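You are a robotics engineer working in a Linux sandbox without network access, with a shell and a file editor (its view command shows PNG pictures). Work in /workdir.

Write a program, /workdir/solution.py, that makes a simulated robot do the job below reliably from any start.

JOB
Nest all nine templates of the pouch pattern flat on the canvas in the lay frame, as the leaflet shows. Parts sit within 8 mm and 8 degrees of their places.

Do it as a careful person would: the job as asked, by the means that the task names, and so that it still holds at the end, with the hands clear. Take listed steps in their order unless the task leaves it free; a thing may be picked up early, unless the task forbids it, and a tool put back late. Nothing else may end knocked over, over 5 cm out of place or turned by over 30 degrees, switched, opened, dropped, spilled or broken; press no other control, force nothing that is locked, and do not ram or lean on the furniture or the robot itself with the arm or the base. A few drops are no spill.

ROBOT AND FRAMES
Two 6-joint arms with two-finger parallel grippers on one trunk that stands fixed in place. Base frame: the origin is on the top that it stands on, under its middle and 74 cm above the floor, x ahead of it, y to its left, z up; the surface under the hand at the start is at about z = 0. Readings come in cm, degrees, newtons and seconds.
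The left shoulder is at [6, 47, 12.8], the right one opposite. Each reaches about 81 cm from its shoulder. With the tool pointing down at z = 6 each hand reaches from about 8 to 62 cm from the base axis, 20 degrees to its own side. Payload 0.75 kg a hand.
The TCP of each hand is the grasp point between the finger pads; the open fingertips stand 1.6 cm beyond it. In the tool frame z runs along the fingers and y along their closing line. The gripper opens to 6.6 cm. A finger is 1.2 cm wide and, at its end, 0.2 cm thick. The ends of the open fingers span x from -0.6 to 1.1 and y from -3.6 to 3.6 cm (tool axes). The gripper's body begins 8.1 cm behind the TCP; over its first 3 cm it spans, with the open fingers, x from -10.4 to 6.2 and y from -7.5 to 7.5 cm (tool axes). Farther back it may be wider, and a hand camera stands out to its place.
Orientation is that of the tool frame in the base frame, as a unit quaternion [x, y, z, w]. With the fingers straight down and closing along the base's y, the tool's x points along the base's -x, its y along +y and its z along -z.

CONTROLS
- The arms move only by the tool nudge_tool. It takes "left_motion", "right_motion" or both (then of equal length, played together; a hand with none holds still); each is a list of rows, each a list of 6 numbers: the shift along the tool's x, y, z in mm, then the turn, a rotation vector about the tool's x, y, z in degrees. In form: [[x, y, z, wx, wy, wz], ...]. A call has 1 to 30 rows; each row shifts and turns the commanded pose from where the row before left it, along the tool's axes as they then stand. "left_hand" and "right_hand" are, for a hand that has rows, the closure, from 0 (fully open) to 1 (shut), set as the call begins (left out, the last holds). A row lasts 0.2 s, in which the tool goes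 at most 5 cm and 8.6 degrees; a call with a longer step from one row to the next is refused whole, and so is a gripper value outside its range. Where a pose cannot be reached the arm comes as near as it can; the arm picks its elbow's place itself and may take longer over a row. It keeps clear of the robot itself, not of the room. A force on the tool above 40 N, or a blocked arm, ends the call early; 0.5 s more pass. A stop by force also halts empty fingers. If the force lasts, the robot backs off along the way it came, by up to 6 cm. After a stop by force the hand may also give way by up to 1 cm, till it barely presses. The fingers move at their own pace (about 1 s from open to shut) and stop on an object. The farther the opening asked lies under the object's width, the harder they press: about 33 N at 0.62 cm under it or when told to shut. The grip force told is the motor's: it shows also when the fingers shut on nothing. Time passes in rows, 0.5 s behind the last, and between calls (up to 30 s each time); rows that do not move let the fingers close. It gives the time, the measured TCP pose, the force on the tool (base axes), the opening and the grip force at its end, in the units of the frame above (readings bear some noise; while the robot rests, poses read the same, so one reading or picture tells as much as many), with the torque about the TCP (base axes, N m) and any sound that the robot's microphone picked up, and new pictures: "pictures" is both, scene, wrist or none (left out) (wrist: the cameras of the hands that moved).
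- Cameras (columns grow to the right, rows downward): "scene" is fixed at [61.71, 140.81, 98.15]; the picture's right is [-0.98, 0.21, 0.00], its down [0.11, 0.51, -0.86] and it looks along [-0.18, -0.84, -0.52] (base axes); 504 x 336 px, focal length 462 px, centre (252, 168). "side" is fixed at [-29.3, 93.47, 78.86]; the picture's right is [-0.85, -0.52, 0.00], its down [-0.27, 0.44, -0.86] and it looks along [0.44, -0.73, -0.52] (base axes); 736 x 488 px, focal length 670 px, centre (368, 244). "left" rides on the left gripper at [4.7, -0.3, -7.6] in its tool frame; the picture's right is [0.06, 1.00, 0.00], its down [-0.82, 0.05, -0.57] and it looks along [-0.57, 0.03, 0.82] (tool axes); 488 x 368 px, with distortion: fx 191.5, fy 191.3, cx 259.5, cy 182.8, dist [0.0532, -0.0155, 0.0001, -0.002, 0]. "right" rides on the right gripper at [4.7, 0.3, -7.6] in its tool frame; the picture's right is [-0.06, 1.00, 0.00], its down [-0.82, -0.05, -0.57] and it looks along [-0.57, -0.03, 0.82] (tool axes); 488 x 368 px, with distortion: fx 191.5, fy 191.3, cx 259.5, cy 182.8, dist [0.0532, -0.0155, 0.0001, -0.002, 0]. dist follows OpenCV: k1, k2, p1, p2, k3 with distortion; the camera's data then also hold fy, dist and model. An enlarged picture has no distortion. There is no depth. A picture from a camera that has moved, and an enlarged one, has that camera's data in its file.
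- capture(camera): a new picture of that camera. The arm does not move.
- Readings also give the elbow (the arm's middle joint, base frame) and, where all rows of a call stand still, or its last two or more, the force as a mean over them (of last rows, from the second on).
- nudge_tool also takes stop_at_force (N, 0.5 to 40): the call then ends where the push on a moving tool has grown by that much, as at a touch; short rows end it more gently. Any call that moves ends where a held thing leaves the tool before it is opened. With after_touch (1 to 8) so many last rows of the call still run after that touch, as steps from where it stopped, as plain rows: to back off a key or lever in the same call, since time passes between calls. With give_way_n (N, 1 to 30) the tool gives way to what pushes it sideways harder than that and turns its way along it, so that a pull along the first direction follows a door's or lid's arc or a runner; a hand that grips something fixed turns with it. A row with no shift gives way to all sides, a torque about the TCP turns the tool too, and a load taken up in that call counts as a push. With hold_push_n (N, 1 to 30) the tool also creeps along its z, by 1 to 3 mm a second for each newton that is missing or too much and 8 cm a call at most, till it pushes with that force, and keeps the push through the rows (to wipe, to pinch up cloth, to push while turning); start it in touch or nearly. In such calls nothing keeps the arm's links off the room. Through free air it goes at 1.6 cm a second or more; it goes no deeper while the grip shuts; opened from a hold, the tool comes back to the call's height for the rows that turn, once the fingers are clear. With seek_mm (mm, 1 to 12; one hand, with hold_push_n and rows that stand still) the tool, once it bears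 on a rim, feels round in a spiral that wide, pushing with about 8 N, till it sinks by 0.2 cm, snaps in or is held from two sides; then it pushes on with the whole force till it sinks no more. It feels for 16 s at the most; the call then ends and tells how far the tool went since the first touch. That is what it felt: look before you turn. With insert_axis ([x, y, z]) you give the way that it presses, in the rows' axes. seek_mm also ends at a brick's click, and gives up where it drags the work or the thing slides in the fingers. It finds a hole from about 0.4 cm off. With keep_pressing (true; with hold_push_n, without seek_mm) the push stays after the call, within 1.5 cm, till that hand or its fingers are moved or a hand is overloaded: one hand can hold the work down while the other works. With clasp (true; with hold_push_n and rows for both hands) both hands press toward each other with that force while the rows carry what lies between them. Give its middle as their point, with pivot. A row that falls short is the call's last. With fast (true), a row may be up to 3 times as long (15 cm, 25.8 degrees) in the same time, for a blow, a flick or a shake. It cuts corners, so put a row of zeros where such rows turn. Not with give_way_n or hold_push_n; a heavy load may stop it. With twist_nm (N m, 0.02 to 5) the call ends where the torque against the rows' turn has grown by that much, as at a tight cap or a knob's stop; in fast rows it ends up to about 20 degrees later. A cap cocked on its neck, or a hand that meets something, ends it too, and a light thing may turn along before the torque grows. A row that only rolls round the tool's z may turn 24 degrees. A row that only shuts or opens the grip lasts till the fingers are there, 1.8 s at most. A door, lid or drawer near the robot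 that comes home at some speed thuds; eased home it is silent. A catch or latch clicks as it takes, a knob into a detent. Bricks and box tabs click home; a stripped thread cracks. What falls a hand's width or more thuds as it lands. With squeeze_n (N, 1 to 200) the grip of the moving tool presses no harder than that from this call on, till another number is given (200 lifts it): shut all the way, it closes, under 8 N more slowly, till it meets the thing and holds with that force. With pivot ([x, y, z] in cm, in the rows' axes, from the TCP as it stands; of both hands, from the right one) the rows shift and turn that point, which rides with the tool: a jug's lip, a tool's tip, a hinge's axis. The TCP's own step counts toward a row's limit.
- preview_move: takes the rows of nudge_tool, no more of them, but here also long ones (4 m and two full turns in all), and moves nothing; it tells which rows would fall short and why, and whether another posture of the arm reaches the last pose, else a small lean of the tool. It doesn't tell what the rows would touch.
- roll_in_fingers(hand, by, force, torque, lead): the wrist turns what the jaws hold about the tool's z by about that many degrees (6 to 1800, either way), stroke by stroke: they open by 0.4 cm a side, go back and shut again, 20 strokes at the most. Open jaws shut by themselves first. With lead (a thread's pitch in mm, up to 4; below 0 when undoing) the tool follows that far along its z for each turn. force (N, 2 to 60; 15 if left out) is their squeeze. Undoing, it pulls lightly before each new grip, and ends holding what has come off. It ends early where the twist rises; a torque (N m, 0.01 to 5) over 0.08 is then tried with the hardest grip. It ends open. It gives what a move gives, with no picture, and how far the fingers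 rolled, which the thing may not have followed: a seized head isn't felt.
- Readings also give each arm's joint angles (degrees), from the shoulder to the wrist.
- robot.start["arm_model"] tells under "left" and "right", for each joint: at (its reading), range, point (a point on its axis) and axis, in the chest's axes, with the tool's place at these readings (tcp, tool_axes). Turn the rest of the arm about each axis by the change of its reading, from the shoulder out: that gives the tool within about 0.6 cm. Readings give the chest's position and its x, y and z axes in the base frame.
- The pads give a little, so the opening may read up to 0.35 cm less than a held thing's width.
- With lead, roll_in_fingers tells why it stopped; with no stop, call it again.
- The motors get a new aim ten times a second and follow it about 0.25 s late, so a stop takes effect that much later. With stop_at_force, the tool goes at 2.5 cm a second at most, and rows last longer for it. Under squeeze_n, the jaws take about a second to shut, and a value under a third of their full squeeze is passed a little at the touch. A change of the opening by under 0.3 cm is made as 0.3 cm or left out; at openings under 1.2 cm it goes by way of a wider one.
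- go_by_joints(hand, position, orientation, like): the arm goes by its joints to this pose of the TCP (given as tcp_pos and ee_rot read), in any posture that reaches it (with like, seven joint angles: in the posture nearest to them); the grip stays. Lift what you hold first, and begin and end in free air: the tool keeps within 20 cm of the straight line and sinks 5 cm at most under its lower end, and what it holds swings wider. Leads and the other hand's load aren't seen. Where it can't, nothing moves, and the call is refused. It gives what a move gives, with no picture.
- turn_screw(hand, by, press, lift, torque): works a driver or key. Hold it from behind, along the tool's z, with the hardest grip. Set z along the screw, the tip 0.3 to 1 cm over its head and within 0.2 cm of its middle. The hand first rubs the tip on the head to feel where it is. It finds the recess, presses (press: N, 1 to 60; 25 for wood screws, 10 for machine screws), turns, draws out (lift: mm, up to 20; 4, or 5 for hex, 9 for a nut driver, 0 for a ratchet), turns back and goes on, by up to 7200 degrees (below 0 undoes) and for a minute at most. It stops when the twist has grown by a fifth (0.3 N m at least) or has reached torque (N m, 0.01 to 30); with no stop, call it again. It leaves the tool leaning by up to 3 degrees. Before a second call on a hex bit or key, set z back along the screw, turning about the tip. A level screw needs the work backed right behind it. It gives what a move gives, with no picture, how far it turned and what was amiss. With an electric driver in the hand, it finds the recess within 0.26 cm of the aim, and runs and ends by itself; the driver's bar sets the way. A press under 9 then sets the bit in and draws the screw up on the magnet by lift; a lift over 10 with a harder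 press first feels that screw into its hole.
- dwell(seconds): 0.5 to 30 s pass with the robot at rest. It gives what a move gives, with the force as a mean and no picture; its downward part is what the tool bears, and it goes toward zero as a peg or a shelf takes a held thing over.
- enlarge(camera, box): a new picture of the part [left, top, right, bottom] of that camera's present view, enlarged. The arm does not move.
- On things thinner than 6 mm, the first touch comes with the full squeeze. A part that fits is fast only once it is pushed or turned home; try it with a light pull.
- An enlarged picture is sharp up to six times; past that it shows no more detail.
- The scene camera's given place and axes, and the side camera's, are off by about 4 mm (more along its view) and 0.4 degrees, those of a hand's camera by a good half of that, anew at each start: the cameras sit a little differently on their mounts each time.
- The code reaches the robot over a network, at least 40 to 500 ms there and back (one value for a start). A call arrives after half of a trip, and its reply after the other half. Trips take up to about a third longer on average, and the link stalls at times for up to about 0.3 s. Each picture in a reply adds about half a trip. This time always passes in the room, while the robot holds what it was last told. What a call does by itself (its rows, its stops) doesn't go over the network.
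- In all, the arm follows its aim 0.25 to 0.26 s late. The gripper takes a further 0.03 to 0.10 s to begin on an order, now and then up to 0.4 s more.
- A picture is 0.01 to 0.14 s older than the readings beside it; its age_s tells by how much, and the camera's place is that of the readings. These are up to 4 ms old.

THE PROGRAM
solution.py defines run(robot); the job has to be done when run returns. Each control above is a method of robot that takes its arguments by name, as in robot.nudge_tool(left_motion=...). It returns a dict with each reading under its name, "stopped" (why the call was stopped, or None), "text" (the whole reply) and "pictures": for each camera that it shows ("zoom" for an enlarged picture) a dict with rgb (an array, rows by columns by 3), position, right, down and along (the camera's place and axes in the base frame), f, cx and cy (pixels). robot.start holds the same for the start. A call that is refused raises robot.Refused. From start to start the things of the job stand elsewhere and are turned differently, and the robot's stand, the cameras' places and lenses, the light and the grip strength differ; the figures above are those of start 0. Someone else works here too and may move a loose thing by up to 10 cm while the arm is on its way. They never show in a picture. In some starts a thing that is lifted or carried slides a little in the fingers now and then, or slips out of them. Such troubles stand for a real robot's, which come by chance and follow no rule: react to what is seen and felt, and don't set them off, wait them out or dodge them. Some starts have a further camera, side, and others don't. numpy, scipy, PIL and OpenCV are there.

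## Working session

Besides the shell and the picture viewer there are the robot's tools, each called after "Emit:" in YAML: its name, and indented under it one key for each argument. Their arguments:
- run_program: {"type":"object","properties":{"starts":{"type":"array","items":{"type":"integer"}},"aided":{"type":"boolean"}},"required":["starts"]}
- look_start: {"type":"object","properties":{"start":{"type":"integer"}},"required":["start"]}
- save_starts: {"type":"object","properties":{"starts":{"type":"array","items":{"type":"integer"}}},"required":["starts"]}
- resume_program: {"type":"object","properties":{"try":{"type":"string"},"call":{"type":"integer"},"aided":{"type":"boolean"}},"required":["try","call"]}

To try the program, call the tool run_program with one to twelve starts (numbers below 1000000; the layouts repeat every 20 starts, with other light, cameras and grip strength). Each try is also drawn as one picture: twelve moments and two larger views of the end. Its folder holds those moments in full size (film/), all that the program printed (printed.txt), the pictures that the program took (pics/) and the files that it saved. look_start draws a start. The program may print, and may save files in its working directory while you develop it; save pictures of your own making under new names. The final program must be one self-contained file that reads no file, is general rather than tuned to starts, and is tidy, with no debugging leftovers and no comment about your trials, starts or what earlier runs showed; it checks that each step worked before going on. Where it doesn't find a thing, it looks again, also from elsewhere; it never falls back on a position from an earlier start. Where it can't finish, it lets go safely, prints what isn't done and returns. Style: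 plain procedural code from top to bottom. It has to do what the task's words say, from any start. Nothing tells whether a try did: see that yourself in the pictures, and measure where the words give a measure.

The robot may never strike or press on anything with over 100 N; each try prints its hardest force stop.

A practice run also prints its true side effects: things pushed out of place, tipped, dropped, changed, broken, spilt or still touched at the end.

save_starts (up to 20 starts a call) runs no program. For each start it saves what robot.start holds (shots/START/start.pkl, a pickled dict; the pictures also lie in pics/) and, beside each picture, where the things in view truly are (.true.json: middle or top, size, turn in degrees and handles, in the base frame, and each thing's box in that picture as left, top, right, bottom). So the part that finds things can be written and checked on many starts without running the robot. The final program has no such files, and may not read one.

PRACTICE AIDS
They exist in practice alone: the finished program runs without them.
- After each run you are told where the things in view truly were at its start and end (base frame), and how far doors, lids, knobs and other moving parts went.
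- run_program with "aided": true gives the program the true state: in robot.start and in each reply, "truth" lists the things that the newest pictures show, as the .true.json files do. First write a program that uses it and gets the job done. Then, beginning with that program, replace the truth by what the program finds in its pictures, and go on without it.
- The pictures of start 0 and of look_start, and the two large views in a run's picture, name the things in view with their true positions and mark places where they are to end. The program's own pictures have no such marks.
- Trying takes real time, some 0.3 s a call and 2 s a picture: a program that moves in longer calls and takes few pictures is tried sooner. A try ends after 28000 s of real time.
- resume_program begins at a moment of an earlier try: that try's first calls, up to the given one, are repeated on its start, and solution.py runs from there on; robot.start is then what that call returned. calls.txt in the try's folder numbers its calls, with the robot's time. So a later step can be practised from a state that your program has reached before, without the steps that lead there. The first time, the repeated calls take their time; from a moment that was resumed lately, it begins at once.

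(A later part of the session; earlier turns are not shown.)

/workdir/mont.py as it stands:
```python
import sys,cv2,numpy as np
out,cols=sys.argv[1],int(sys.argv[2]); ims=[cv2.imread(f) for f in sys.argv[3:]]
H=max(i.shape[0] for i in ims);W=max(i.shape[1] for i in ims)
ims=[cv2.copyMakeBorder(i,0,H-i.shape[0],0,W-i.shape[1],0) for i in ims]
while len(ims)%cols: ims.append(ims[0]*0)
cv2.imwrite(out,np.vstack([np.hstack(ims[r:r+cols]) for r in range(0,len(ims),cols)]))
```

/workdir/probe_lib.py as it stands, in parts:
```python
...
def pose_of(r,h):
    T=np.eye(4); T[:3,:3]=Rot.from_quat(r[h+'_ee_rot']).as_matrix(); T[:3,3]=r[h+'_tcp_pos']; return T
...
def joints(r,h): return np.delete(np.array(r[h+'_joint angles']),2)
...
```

View /workdir/tmp/m.png

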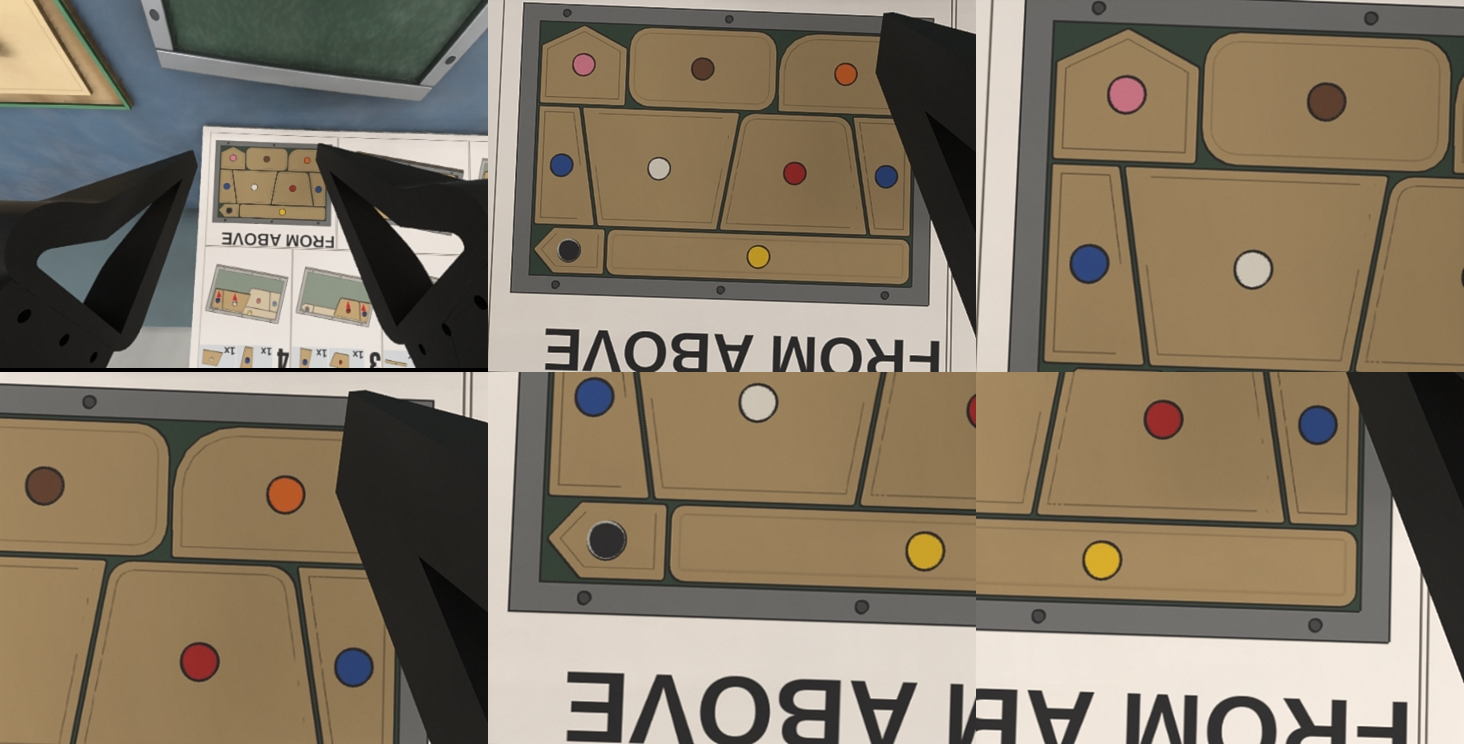

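View /workdir/tmp/m2.png

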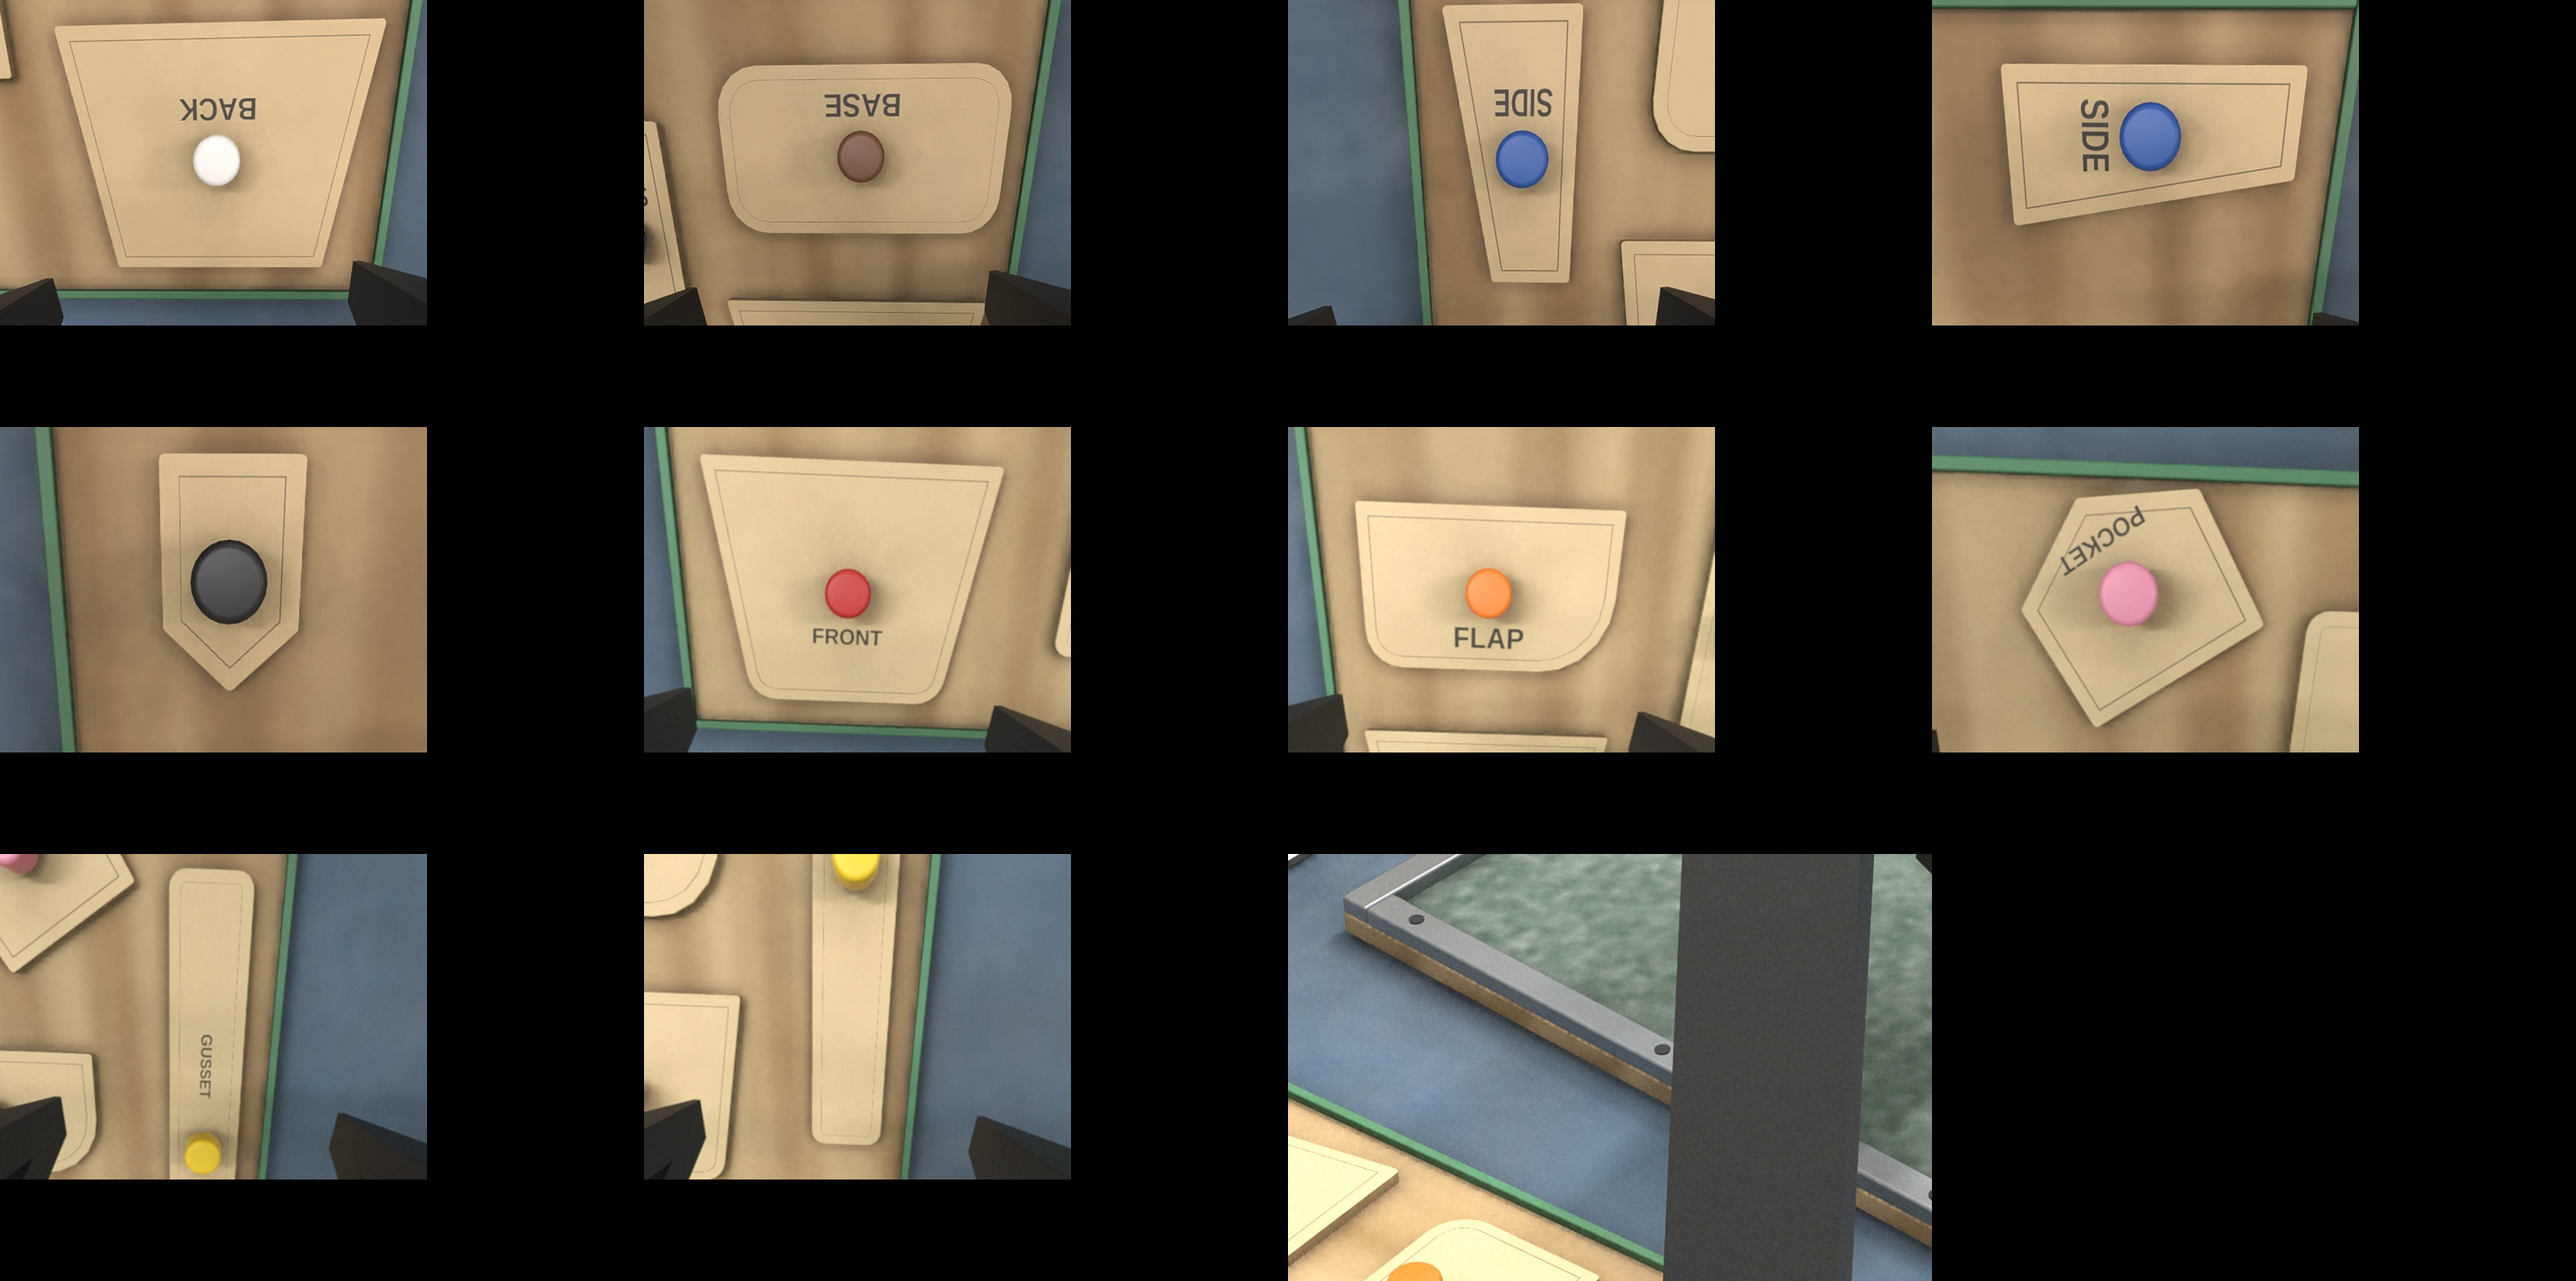

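```bash
cd /workdir; cat > leafgeo.py <<'E'
import pickle,numpy as np,cv2
L=pickle.load(open('runs/005_start0/log.pkl','rb'))
P={e[1]:e[2] for e in L if e[0]=='pic'}
L3=pickle.load(open('runs/004_start0/log.pkl','rb'))
P4={e[1]:e[2] for e in L3 if e[0]=='pic'}
K=lambda p:np.array([[p['f'],0,p['cx']-.5],[0,p['f'],p['cy']-.5],[0,0,1]])
S=40
def fitH(p,c):
    W=np.float32([[16.5,-11.5],[-16.5,-11.5],[-16.5,11.5],[16.5,11.5]])
    H=cv2.getPerspectiveTransform(W,np.float32(c))
    g=cv2.cvtColor(p['rgb'],cv2.COLOR_RGB2GRAY).astype(np.float32)
    for it in range(3):
        lines=[]
        for k in range(4):
            a,b=W[k],W[(k+1)%4]; d=(b-a)/np.linalg.norm(b-a); n=np.array([-d[1],d[0]])
            if n@(a+b)<0:n=-n
            pts=[]
            for t in np.linspace(.05,.95,60):
                s=np.linspace(-.5,.5,41); X=a+(b-a)*t+s[:,None]*n
                u=cv2.perspectiveTransform(X[None].astype(np.float32),H)[0]
                v=cv2.remap(g,u[None,:,0],u[None,:,1],cv2.INTER_CUBIC)[0]
                if v[-1]<150 or v[0]<50: continue
                m=(v[-1]+v[0])/2; i=np.where(v<m)[0].max()
                if i>39: continue
                f=(m-v[i])/(v[i+1]-v[i]); pts.append(u[i]*(1-f)+u[i+1]*f)
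            vx,vy,x0,y0=cv2.fitLine(np.float32(pts),cv2.DIST_HUBER,0,.01,.01).ravel()
            lines.append(np.cross([x0,y0,1],[x0+vx,y0+vy,1]))
        c=[np.cross(lines[k-1],lines[k]) for k in range(4)]; c=[x[:2]/x[2] for x in c]
        H=cv2.getPerspectiveTransform(W,np.float32(c))
    return H
H=fitH(P['leaf1'],[[36,3],[446,18],[441,305],[22,292]])
A=np.array([[1/S,0,-17.5],[0,-1/S,12.5],[0,0,1]])
size=(35*S,25*S)
H4=fitH(P4['a1'],[[143,89],[405,93],[407,283],[124,283]])
out=cv2.warpPerspective(P4['a1']['rgb'],H4@A,size,flags=cv2.WARP_INVERSE_MAP|cv2.INTER_CUBIC)
cv2.imwrite('tmp/leaf_lo.png',out[:,:,::-1])
for n in ['leaf20','leaf21','leaf22','leaf23']:
    Hn=K(P[n])@np.linalg.inv(K(P['leaf1']))@H@A
    w=cv2.warpPerspective(P[n]['rgb'],Hn,size,flags=cv2.WARP_INVERSE_MAP|cv2.INTER_CUBIC)
    m=cv2.warpPerspective(np.ones(P[n]['rgb'].shape[:2],np.uint8),Hn,size,flags=cv2.WARP_INVERSE_MAP|cv2.INTER_NEAREST)>0
    m=cv2.erode(m.astype(np.uint8),np.ones((9,9)))>0
    dark=cv2.dilate(cv2.morphologyEx((w.max(2)<50).astype(np.uint8),cv2.MORPH_OPEN,np.ones((81,81))),np.ones((25,25)))>0
    m&=~dark; m[600:,:260]=False
    out[m]=w[m]
cv2.imwrite('tmp/leaf_hi.png',out[:,:,::-1])
E
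python3 leafgeo.py
```

```text
(no output)
```

View /workdir/tmp/leaf_hi.png

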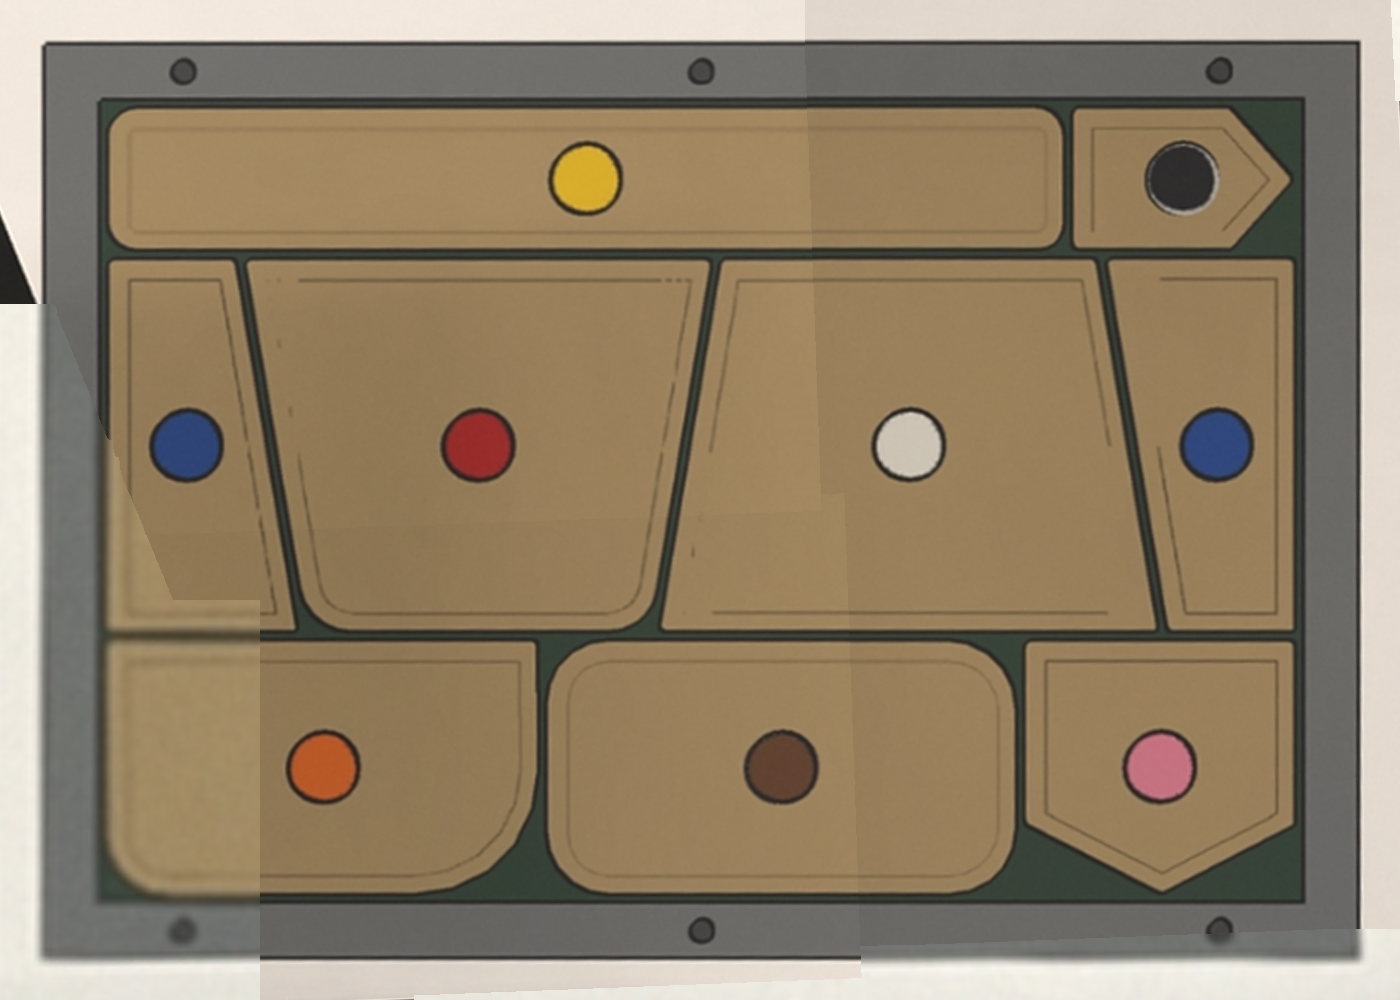

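```bash
cd /workdir
cd runs/005_start0; python3 ../../mont.py ../../tmp/m.png 4 z_fr?_f.png z_fr?.png z_fr?_s.png
```

```text
(no output)
```

View /workdir/tmp/m.png

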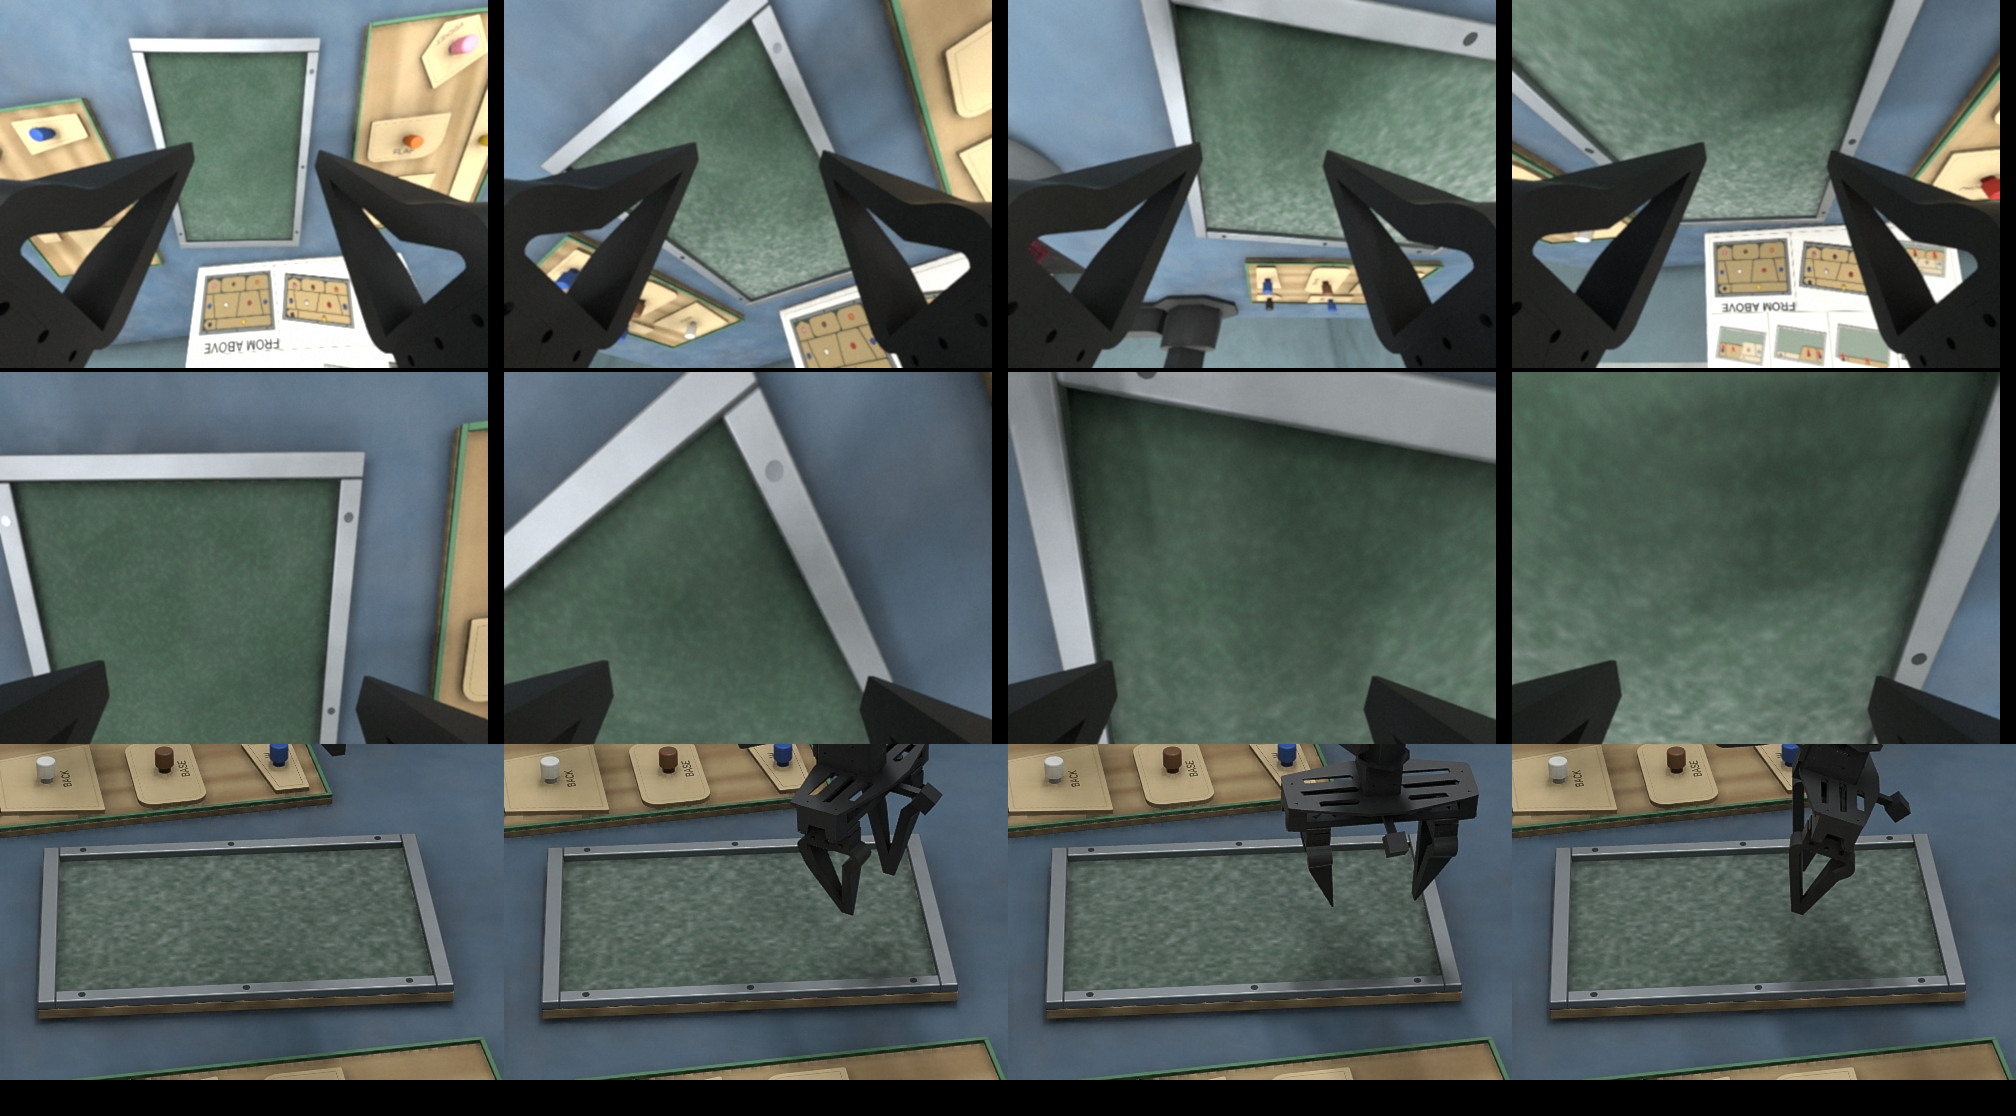

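```bash
cd /workdir; cat > vis0.py <<'E'
import numpy as np, cv2
from scipy.spatial.transform import Rotation as Rot
OUT={
 'gusset':[(-12,-1.8,.8),(12,-1.8,.8),(12,1.8,.8),(-12,1.8,.8)],
 'tab':[(-2.8,-1.8,.15),(1.2,-1.8,.15),(2.8,0,.15),(1.2,1.8,.15),(-2.8,1.8,.15)],
 'side':[(-2,-4.7,.15),(2.8,-4.7,.15),(1.2,4.7,.15),(-2,4.7,.15)],
 'face':[(-4.3,-4.7,1.4),(4.3,-4.7,1.4),(5.9,4.7,.15),(-5.9,4.7,.15)],
 'body':[(-6.3,-4.7,.15),(6.3,-4.7,.15),(4.7,4.7,.15),(-4.7,4.7,.15)],
 'flap':[(-5.4,-3.2,1.6),(5.4,-3.2,3.2),(5.4,3.2,.15),(-5.4,3.2,.15)],
 'sole':[(-5.9,-3.2,1.6),(5.9,-3.2,1.6),(5.9,3.2,1.6),(-5.9,3.2,1.6)],
 'pocket':[(-3.4,-1.4,.15),(0,-3.2,.15),(3.4,-1.4,.15),(3.4,3.2,.15),(-3.4,3.2,.15)]}
def polygon(corners):
    pts=[]
    for i,(x,y,r) in enumerate(corners):
        c=np.array([x,y]); a=c-corners[i-1][:2]; b=np.array(corners[(i+1)%len(corners)][:2])-c
        a=a/np.linalg.norm(a); b=b/np.linalg.norm(b); turn=np.arccos(a@b)
        m=c-a*r*np.tan(turn/2)+r*np.array([-a[1],a[0]]); s=np.arctan2(-a[0],a[1])
        pts+=[m+r*np.array([np.cos(t),np.sin(t)]) for t in np.linspace(s,s+turn,5)]
    return np.array(pts)
def samples(poly,step):
    P,N=[],[]
    for a,b in zip(poly,np.roll(poly,-1,0)):
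        l=np.linalg.norm(b-a)
        if l<.25: continue
        n=max(1,int(round(l/step)))
        for k in range(n):
            P.append([*(a+(b-a)*(k+.5)/n),0]); N.append([(b-a)[1]/l,-(b-a)[0]/l,0])
    return np.array(P),np.array(N)
SHAPE={k:samples(polygon(v),.3) for k,v in OUT.items()}
rect=lambda x,y:np.array([[-x,-y],[x,-y],[x,y],[-x,y]])
def frame_shape(b=.07):
    o=samples(rect(16.5-b,11.5-b),.5); i=samples(rect(15.1+b,10.1+b),.5)
    return np.vstack([o[0],i[0]]),np.vstack([o[1],-i[1]])
SHAPE['frame']=frame_shape()
def pose(x,y,z,yaw):
    T=np.eye(4);T[:3,:3]=Rot.from_euler('z',yaw,degrees=True).as_matrix();T[:3,3]=x,y,z;return T
def cam_pose(p):
    T=np.eye(4);T[:3,:3]=Rot.from_matrix(np.c_[p['right'],p['down'],p['along']]).as_matrix();T[:3,3]=p['position'];return T
def step(v):
    T=np.eye(4);T[:3,:3]=Rot.from_rotvec(v[3:]).as_matrix();T[:3,3]=v[:3];return T
def project(p,X):
    z=np.maximum(X[...,2:3],1e-3); u=X[...,:2]/z
    if 'dist' in p:
        k1,k2,p1,p2,_=p['dist']; r=np.minimum((u*u).sum(-1,keepdims=True),3.5); x,y=u[...,:1],u[...,1:]
        u=u*(1+k1*r+k2*r*r)+np.concatenate([2*p1*x*y+p2*(r+2*x*x),p1*(r+2*y*y)+2*p2*x*y],-1)
    return u*[p['f'],p.get('fy',p['f'])]+[p['cx']-.5,p['cy']-.5]
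def ap(T,X): return X@T[:3,:3].T+T[:3,3]
def fit(p,C,csig,bodies,reaches=(30,20,12,8,5,3,3,3)):
    g=cv2.GaussianBlur(p['rgb'][...,0].astype(np.float32),(0,0),.8)
    dark=cv2.dilate(cv2.morphologyEx((p['rgb'].max(2)<62).astype(np.uint8),cv2.MORPH_OPEN,np.ones((5,5))),np.ones((7,7)))
    H,W=g.shape; x=np.zeros(6*(1+len(bodies))); sig=np.concatenate([csig]+[b[2] for b in bodies])+1e-6
    for reach in reaches:
        Cc=C@step(x[:6]); A=[];R=[];dbg=[]
        for i,(k,T,_) in enumerate(bodies):
            P,N=SHAPE[k]; M=np.linalg.inv(Cc)@T@step(x[6*i+6:6*i+12])
            X=ap(M,P); u=project(p,X); t=project(p,ap(M,P+.01*np.cross([0,0,1],N)))-u
            n=np.c_[t[:,1],-t[:,0]]; n/=np.linalg.norm(n,axis=1,keepdims=True)+1e-9
            n*=np.sign(((project(p,ap(M,P+.01*N))-u)*n).sum(1))[:,None]
            ok=(X[:,2]>1)&(u[:,0]>4)&(u[:,0]<W-5)&(u[:,1]>4)&(u[:,1]<H-5)
            if not ok.any(): continue
            X,u,n,Pk=X[ok],u[ok],n[ok],P[ok]
            s=np.arange(-reach-1,reach+2); q=(u[:,None]+s[None,:,None]*n[:,None]).astype(np.float32)
            v=cv2.remap(g,q[...,0],q[...,1],cv2.INTER_LINEAR,borderMode=cv2.BORDER_REPLICATE)
            d=(v[:,:-2]-v[:,2:])/2; d[cv2.remap(dark,q[...,0],q[...,1],cv2.INTER_NEAREST)[:,1:-1]>0]=0
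            pk=(d[:,1:-1]>=d[:,:-2])&(d[:,1:-1]>d[:,2:])
            sc=np.where(pk,d[:,1:-1],0)*np.exp(-.5*(s[2:-2]/reach)**2); j=sc.argmax(1)+1; r=np.arange(len(j))
            a,b,c=d[r,j-1],d[r,j],d[r,j+1]; off=s[j+1]+.5*(a-c)/np.minimum(a-2*b+c,-1e-6); good=sc.max(1)>3
            G=np.stack([((project(p,X+1e-3*e)-u)*n).sum(1)/1e-3 for e in np.eye(3)],1)
            J=np.zeros((len(u),len(x))); J[:,:3]=-G; J[:,3:6]=-np.cross(X,G); Gb=G@M[:3,:3]
            J[:,6*i+6:6*i+9]=Gb; J[:,6*i+9:6*i+12]=np.cross(Pk,Gb)
            A.append(J[good]);R.append(off[good]);dbg.append((k,u,n,off,good))
        A=np.vstack(A);R=np.concatenate(R);dx=np.zeros(len(x))
        for sc in (reach/2,reach/4,max(.7,reach/6)):
            w=1/(1+((R-A@dx)/sc)**2)**2/sc**2/4
            Hs=A.T@(A*w[:,None])+np.diag(sig**-2.)
            dx=np.linalg.solve(Hs,A.T@(w*R)-x/sig**2)
        x+=dx
    return C@step(x[:6]),[T@step(x[6*i+6:6*i+12]) for i,(k,T,_) in enumerate(bodies)],dbg,np.sqrt(np.diag(np.linalg.inv(Hs)))
def draw(p,dbg,S=2):
    im=cv2.resize(p['rgb'][:,:,::-1],None,fx=S,fy=S,interpolation=cv2.INTER_CUBIC)
    for k,u,n,off,good in dbg:
        for a,o,g in zip(u,off,good):
            cv2.circle(im,tuple(np.int32((a+.5)*S*8)),8,(0,200,0) if g and abs(o)<1 else (0,0,255) if g else (255,0,255),-1,cv2.LINE_AA,3)
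    return im
NAMES={'lay frame':'frame','gusset template':'gusset','tab template':'tab','side template':'side','face panel template':'face','body panel template':'body','flap template':'flap','sole panel template':'sole','pocket template':'pocket'}
def truth_bodies(things,th=.5):
    o=[]
    for t in things:
        if t['name'] in NAMES:
            k=NAMES[t['name']]; T=pose(*t['centre'][:2],1.8 if k=='frame' else t['foot_top_z'][0]+th,t['yaw'])
            T=T@pose({'side':-.37,'tab':.03}.get(k,0),0,0,0); o.append((k,T))
    return o
E
cat > t1.py <<'E'
from vis0 import *
import pickle,json
from probe_lib import pose_of,joints
L=pickle.load(open('runs/005_start0/log.pkl','rb'))
tb=truth_bodies(json.load(open('shots/0/pics/000_scene.true.json'))['things'])
d=np.radians
last={}
for e in L:
    if e[0]=='go': last[e[1]]=e[3];h=e[1]
    if e[0]=='pic' and e[1].endswith('_f'):
        p=e[2]; C=cam_pose(p)
        C2,Ts,dbg,sd=fit(p,C,np.r_[1,1,1,d([4,4,4])],[(k,T,np.r_[.04,.04,0,0,0,d(.4)]) for k,T in tb])
        T=pose_of(last[h],h); E=np.linalg.inv(T)@C2@np.linalg.inv(C)@T
        print(e[1],h,'tool-frame err',np.round(E[:3,3],2),np.round(Rot.from_matrix(E[:3,:3]).as_rotvec(degrees=True),1),'sd',np.round(sd[:3],2),'inl',np.round(np.mean(np.concatenate([g&(abs(o)<1) for _,_,_,o,g in dbg])),2),joints(last[h],h))
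        cv2.imwrite(f'tmp/f_{e[1]}.png',draw(p,dbg,1))
E
python3 t1.py; python3 mont.py tmp/m.png 4 tmp/f_*.png
```

```text
body_f right tool-frame err [ 0.32  0.22 -0.15] [ 1.9 -1.3 -1.4] sd [0.21 0.22 0.12] inl 1.0 [23.6 31.3 61.7  4.  96.2 24. ]
sole_f right tool-frame err [ 0.32  0.28 -0.13] [ 2.3 -1.7 -1.8] sd [0.16 0.1  0.04] inl 0.78 [30.1 12.7 91.5  4.9 84.9 29.5]
side1_f right tool-frame err [ 0.23  0.7  -0.19] [ 4.9 -0.6 -1.3] sd [0.13 0.3  0.16] inl 0.78 [14.2 10.8 94.1  2.8 85.1 13.9]
side2_f right tool-frame err [ 0.25  0.29 -0.08] [ 2.  -2.  -1.9] sd [0.12 0.09 0.04] inl 0.65 [ 40.8  -1.5 109.7   6.   79.5  39. ]
tab_f right tool-frame err [ 0.26  0.06 -0.25] [ 2.3 -1.2 -2. ] sd [0.1  0.11 0.07] inl 0.62 [ 23.8 -12.6 121.4   4.   80.1  22.5]
face_f left tool-frame err [ 0.26  0.1  -0.19] [-0.9  0.6  3.9] sd [0.14 0.14 0.09] inl 0.96 [25.2 28.9 66.2  5.  94.3 25.1]
flap_f left tool-frame err [ 0.26  0.27 -0.12] [-0.5  0.4  4.3] sd [0.09 0.1  0.04] inl 0.75 [30.8 10.2 95.6  5.8 83.4 29.4]
pocket_f left tool-frame err [ 0.22  0.25 -0.22] [-0.8  0.6  4.3] sd [0.11 0.1  0.05] inl 0.7 [ 35.6 -10.7 119.7   6.5  79.2  33.7]
gus1_f left tool-frame err [ 0.21  0.27 -0.12] [-0.3  0.7  4.3] sd [0.07 0.12 0.06] inl 0.71 [ 17.6  -7.2 116.1   4.1  80.9  16.5]
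gus2_f left tool-frame err [ 0.35  0.17 -0.15] [-0.5  0.3  4.2] sd [0.11 0.19 0.14] inl 0.85 [13.5 14.5 88.5  3.4 87.3 12.9]
fr0_f left tool-frame err [ 0.26  0.41 -0.16] [-0.6  0.2  4.1] sd [0.07 0.07 0.02] inl 0.62 [ 60.6  30.   48.6   8.3 107.3  54.5]
fr1_f left tool-frame err [ 0.33  0.39 -0.19] [-0.4  0.5  4.3] sd [0.07 0.06 0.03] inl 0.57 [63.6 18.4 90.6  0.3 71.5 24.1]
fr2_f left tool-frame err [ 0.42  0.29 -0.11] [0.1 0.5 4.2] sd [0.08 0.07 0.04] inl 0.64 [ 64.2  17.1  97.3   4.7  57.2 -27.7]
fr3_f left tool-frame err [-0.    0.28  0.01] [-0.7  0.3  3.8] sd [0.11 0.15 0.14] inl 0.43 [ 67.1  22.8  89.2 -19.4  58.3  65.8]
```

View /workdir/tmp/m.png

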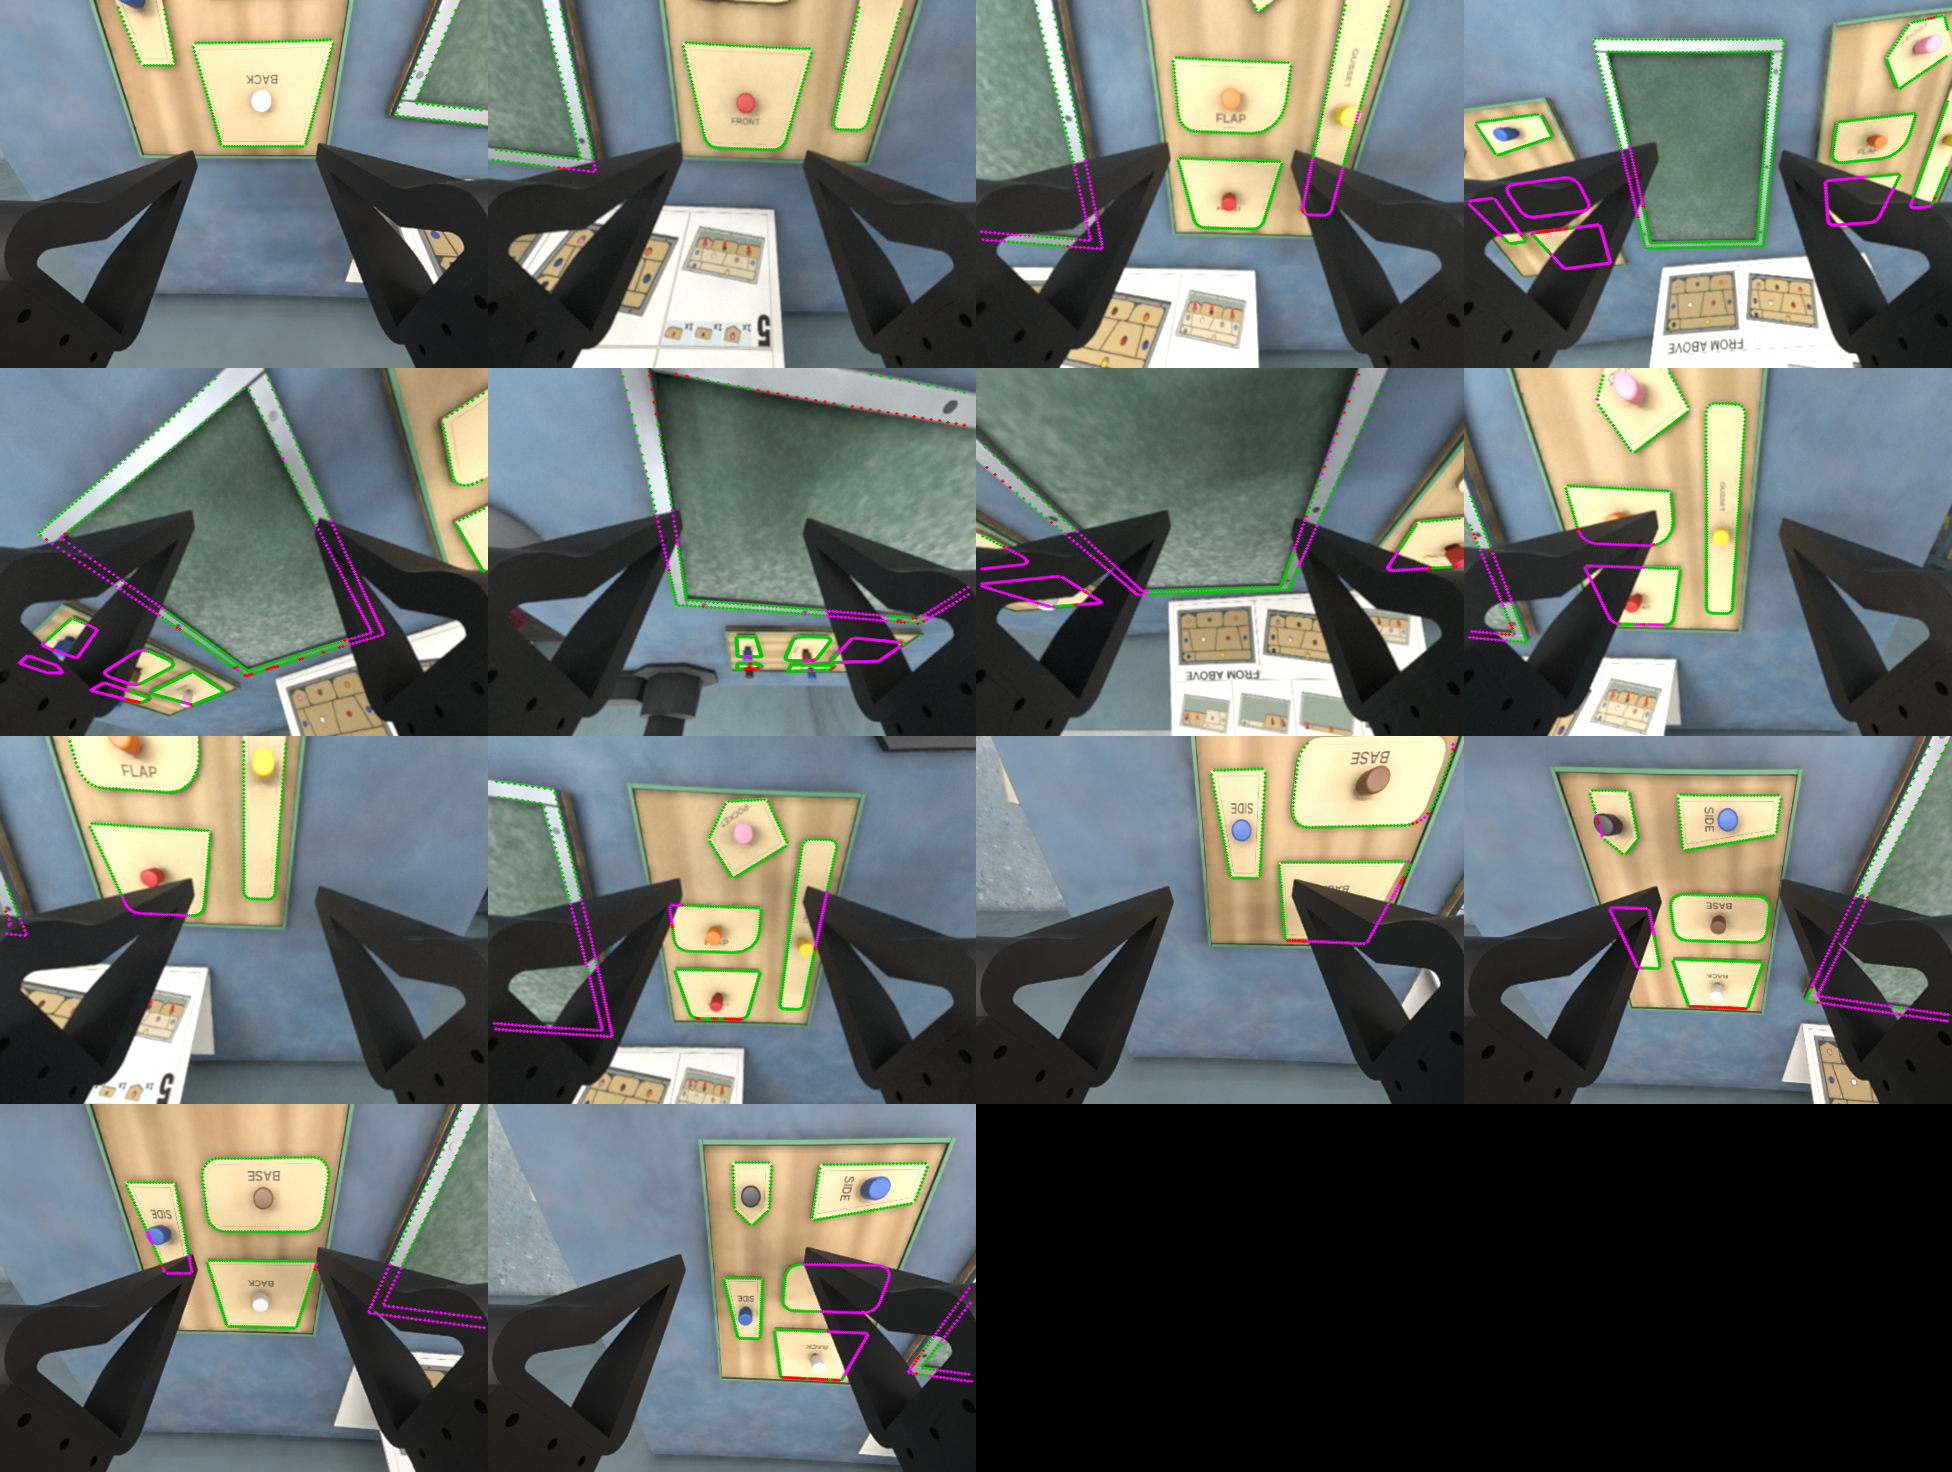

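```bash
cd /workdir; python3 - <<'E'
import pickle,numpy as np,cv2
ims=[]
for i in range(0,12):
    p=pickle.load(open(f'shots/{i}/start.pkl','rb'))['pictures']['left' if i%2 else 'right']
    im=(255*(p['rgb'][125:205,160:360]/255.)**.6).astype(np.uint8)
    ims.append(cv2.resize(im,None,fx=3,fy=3,interpolation=cv2.INTER_CUBIC))
g=np.vstack([np.hstack(ims[r*3:r*3+3]) for r in range(4)])
a=cv2.imread('runs/005_start0/z_fr1_s.png')[0:110,0:400]; a=cv2.resize(a,(1800,495),interpolation=cv2.INTER_CUBIC)
cv2.imwrite('tmp/m.png',np.vstack([g[:,:,::-1],a]))
E
```

```text
(no output)
```

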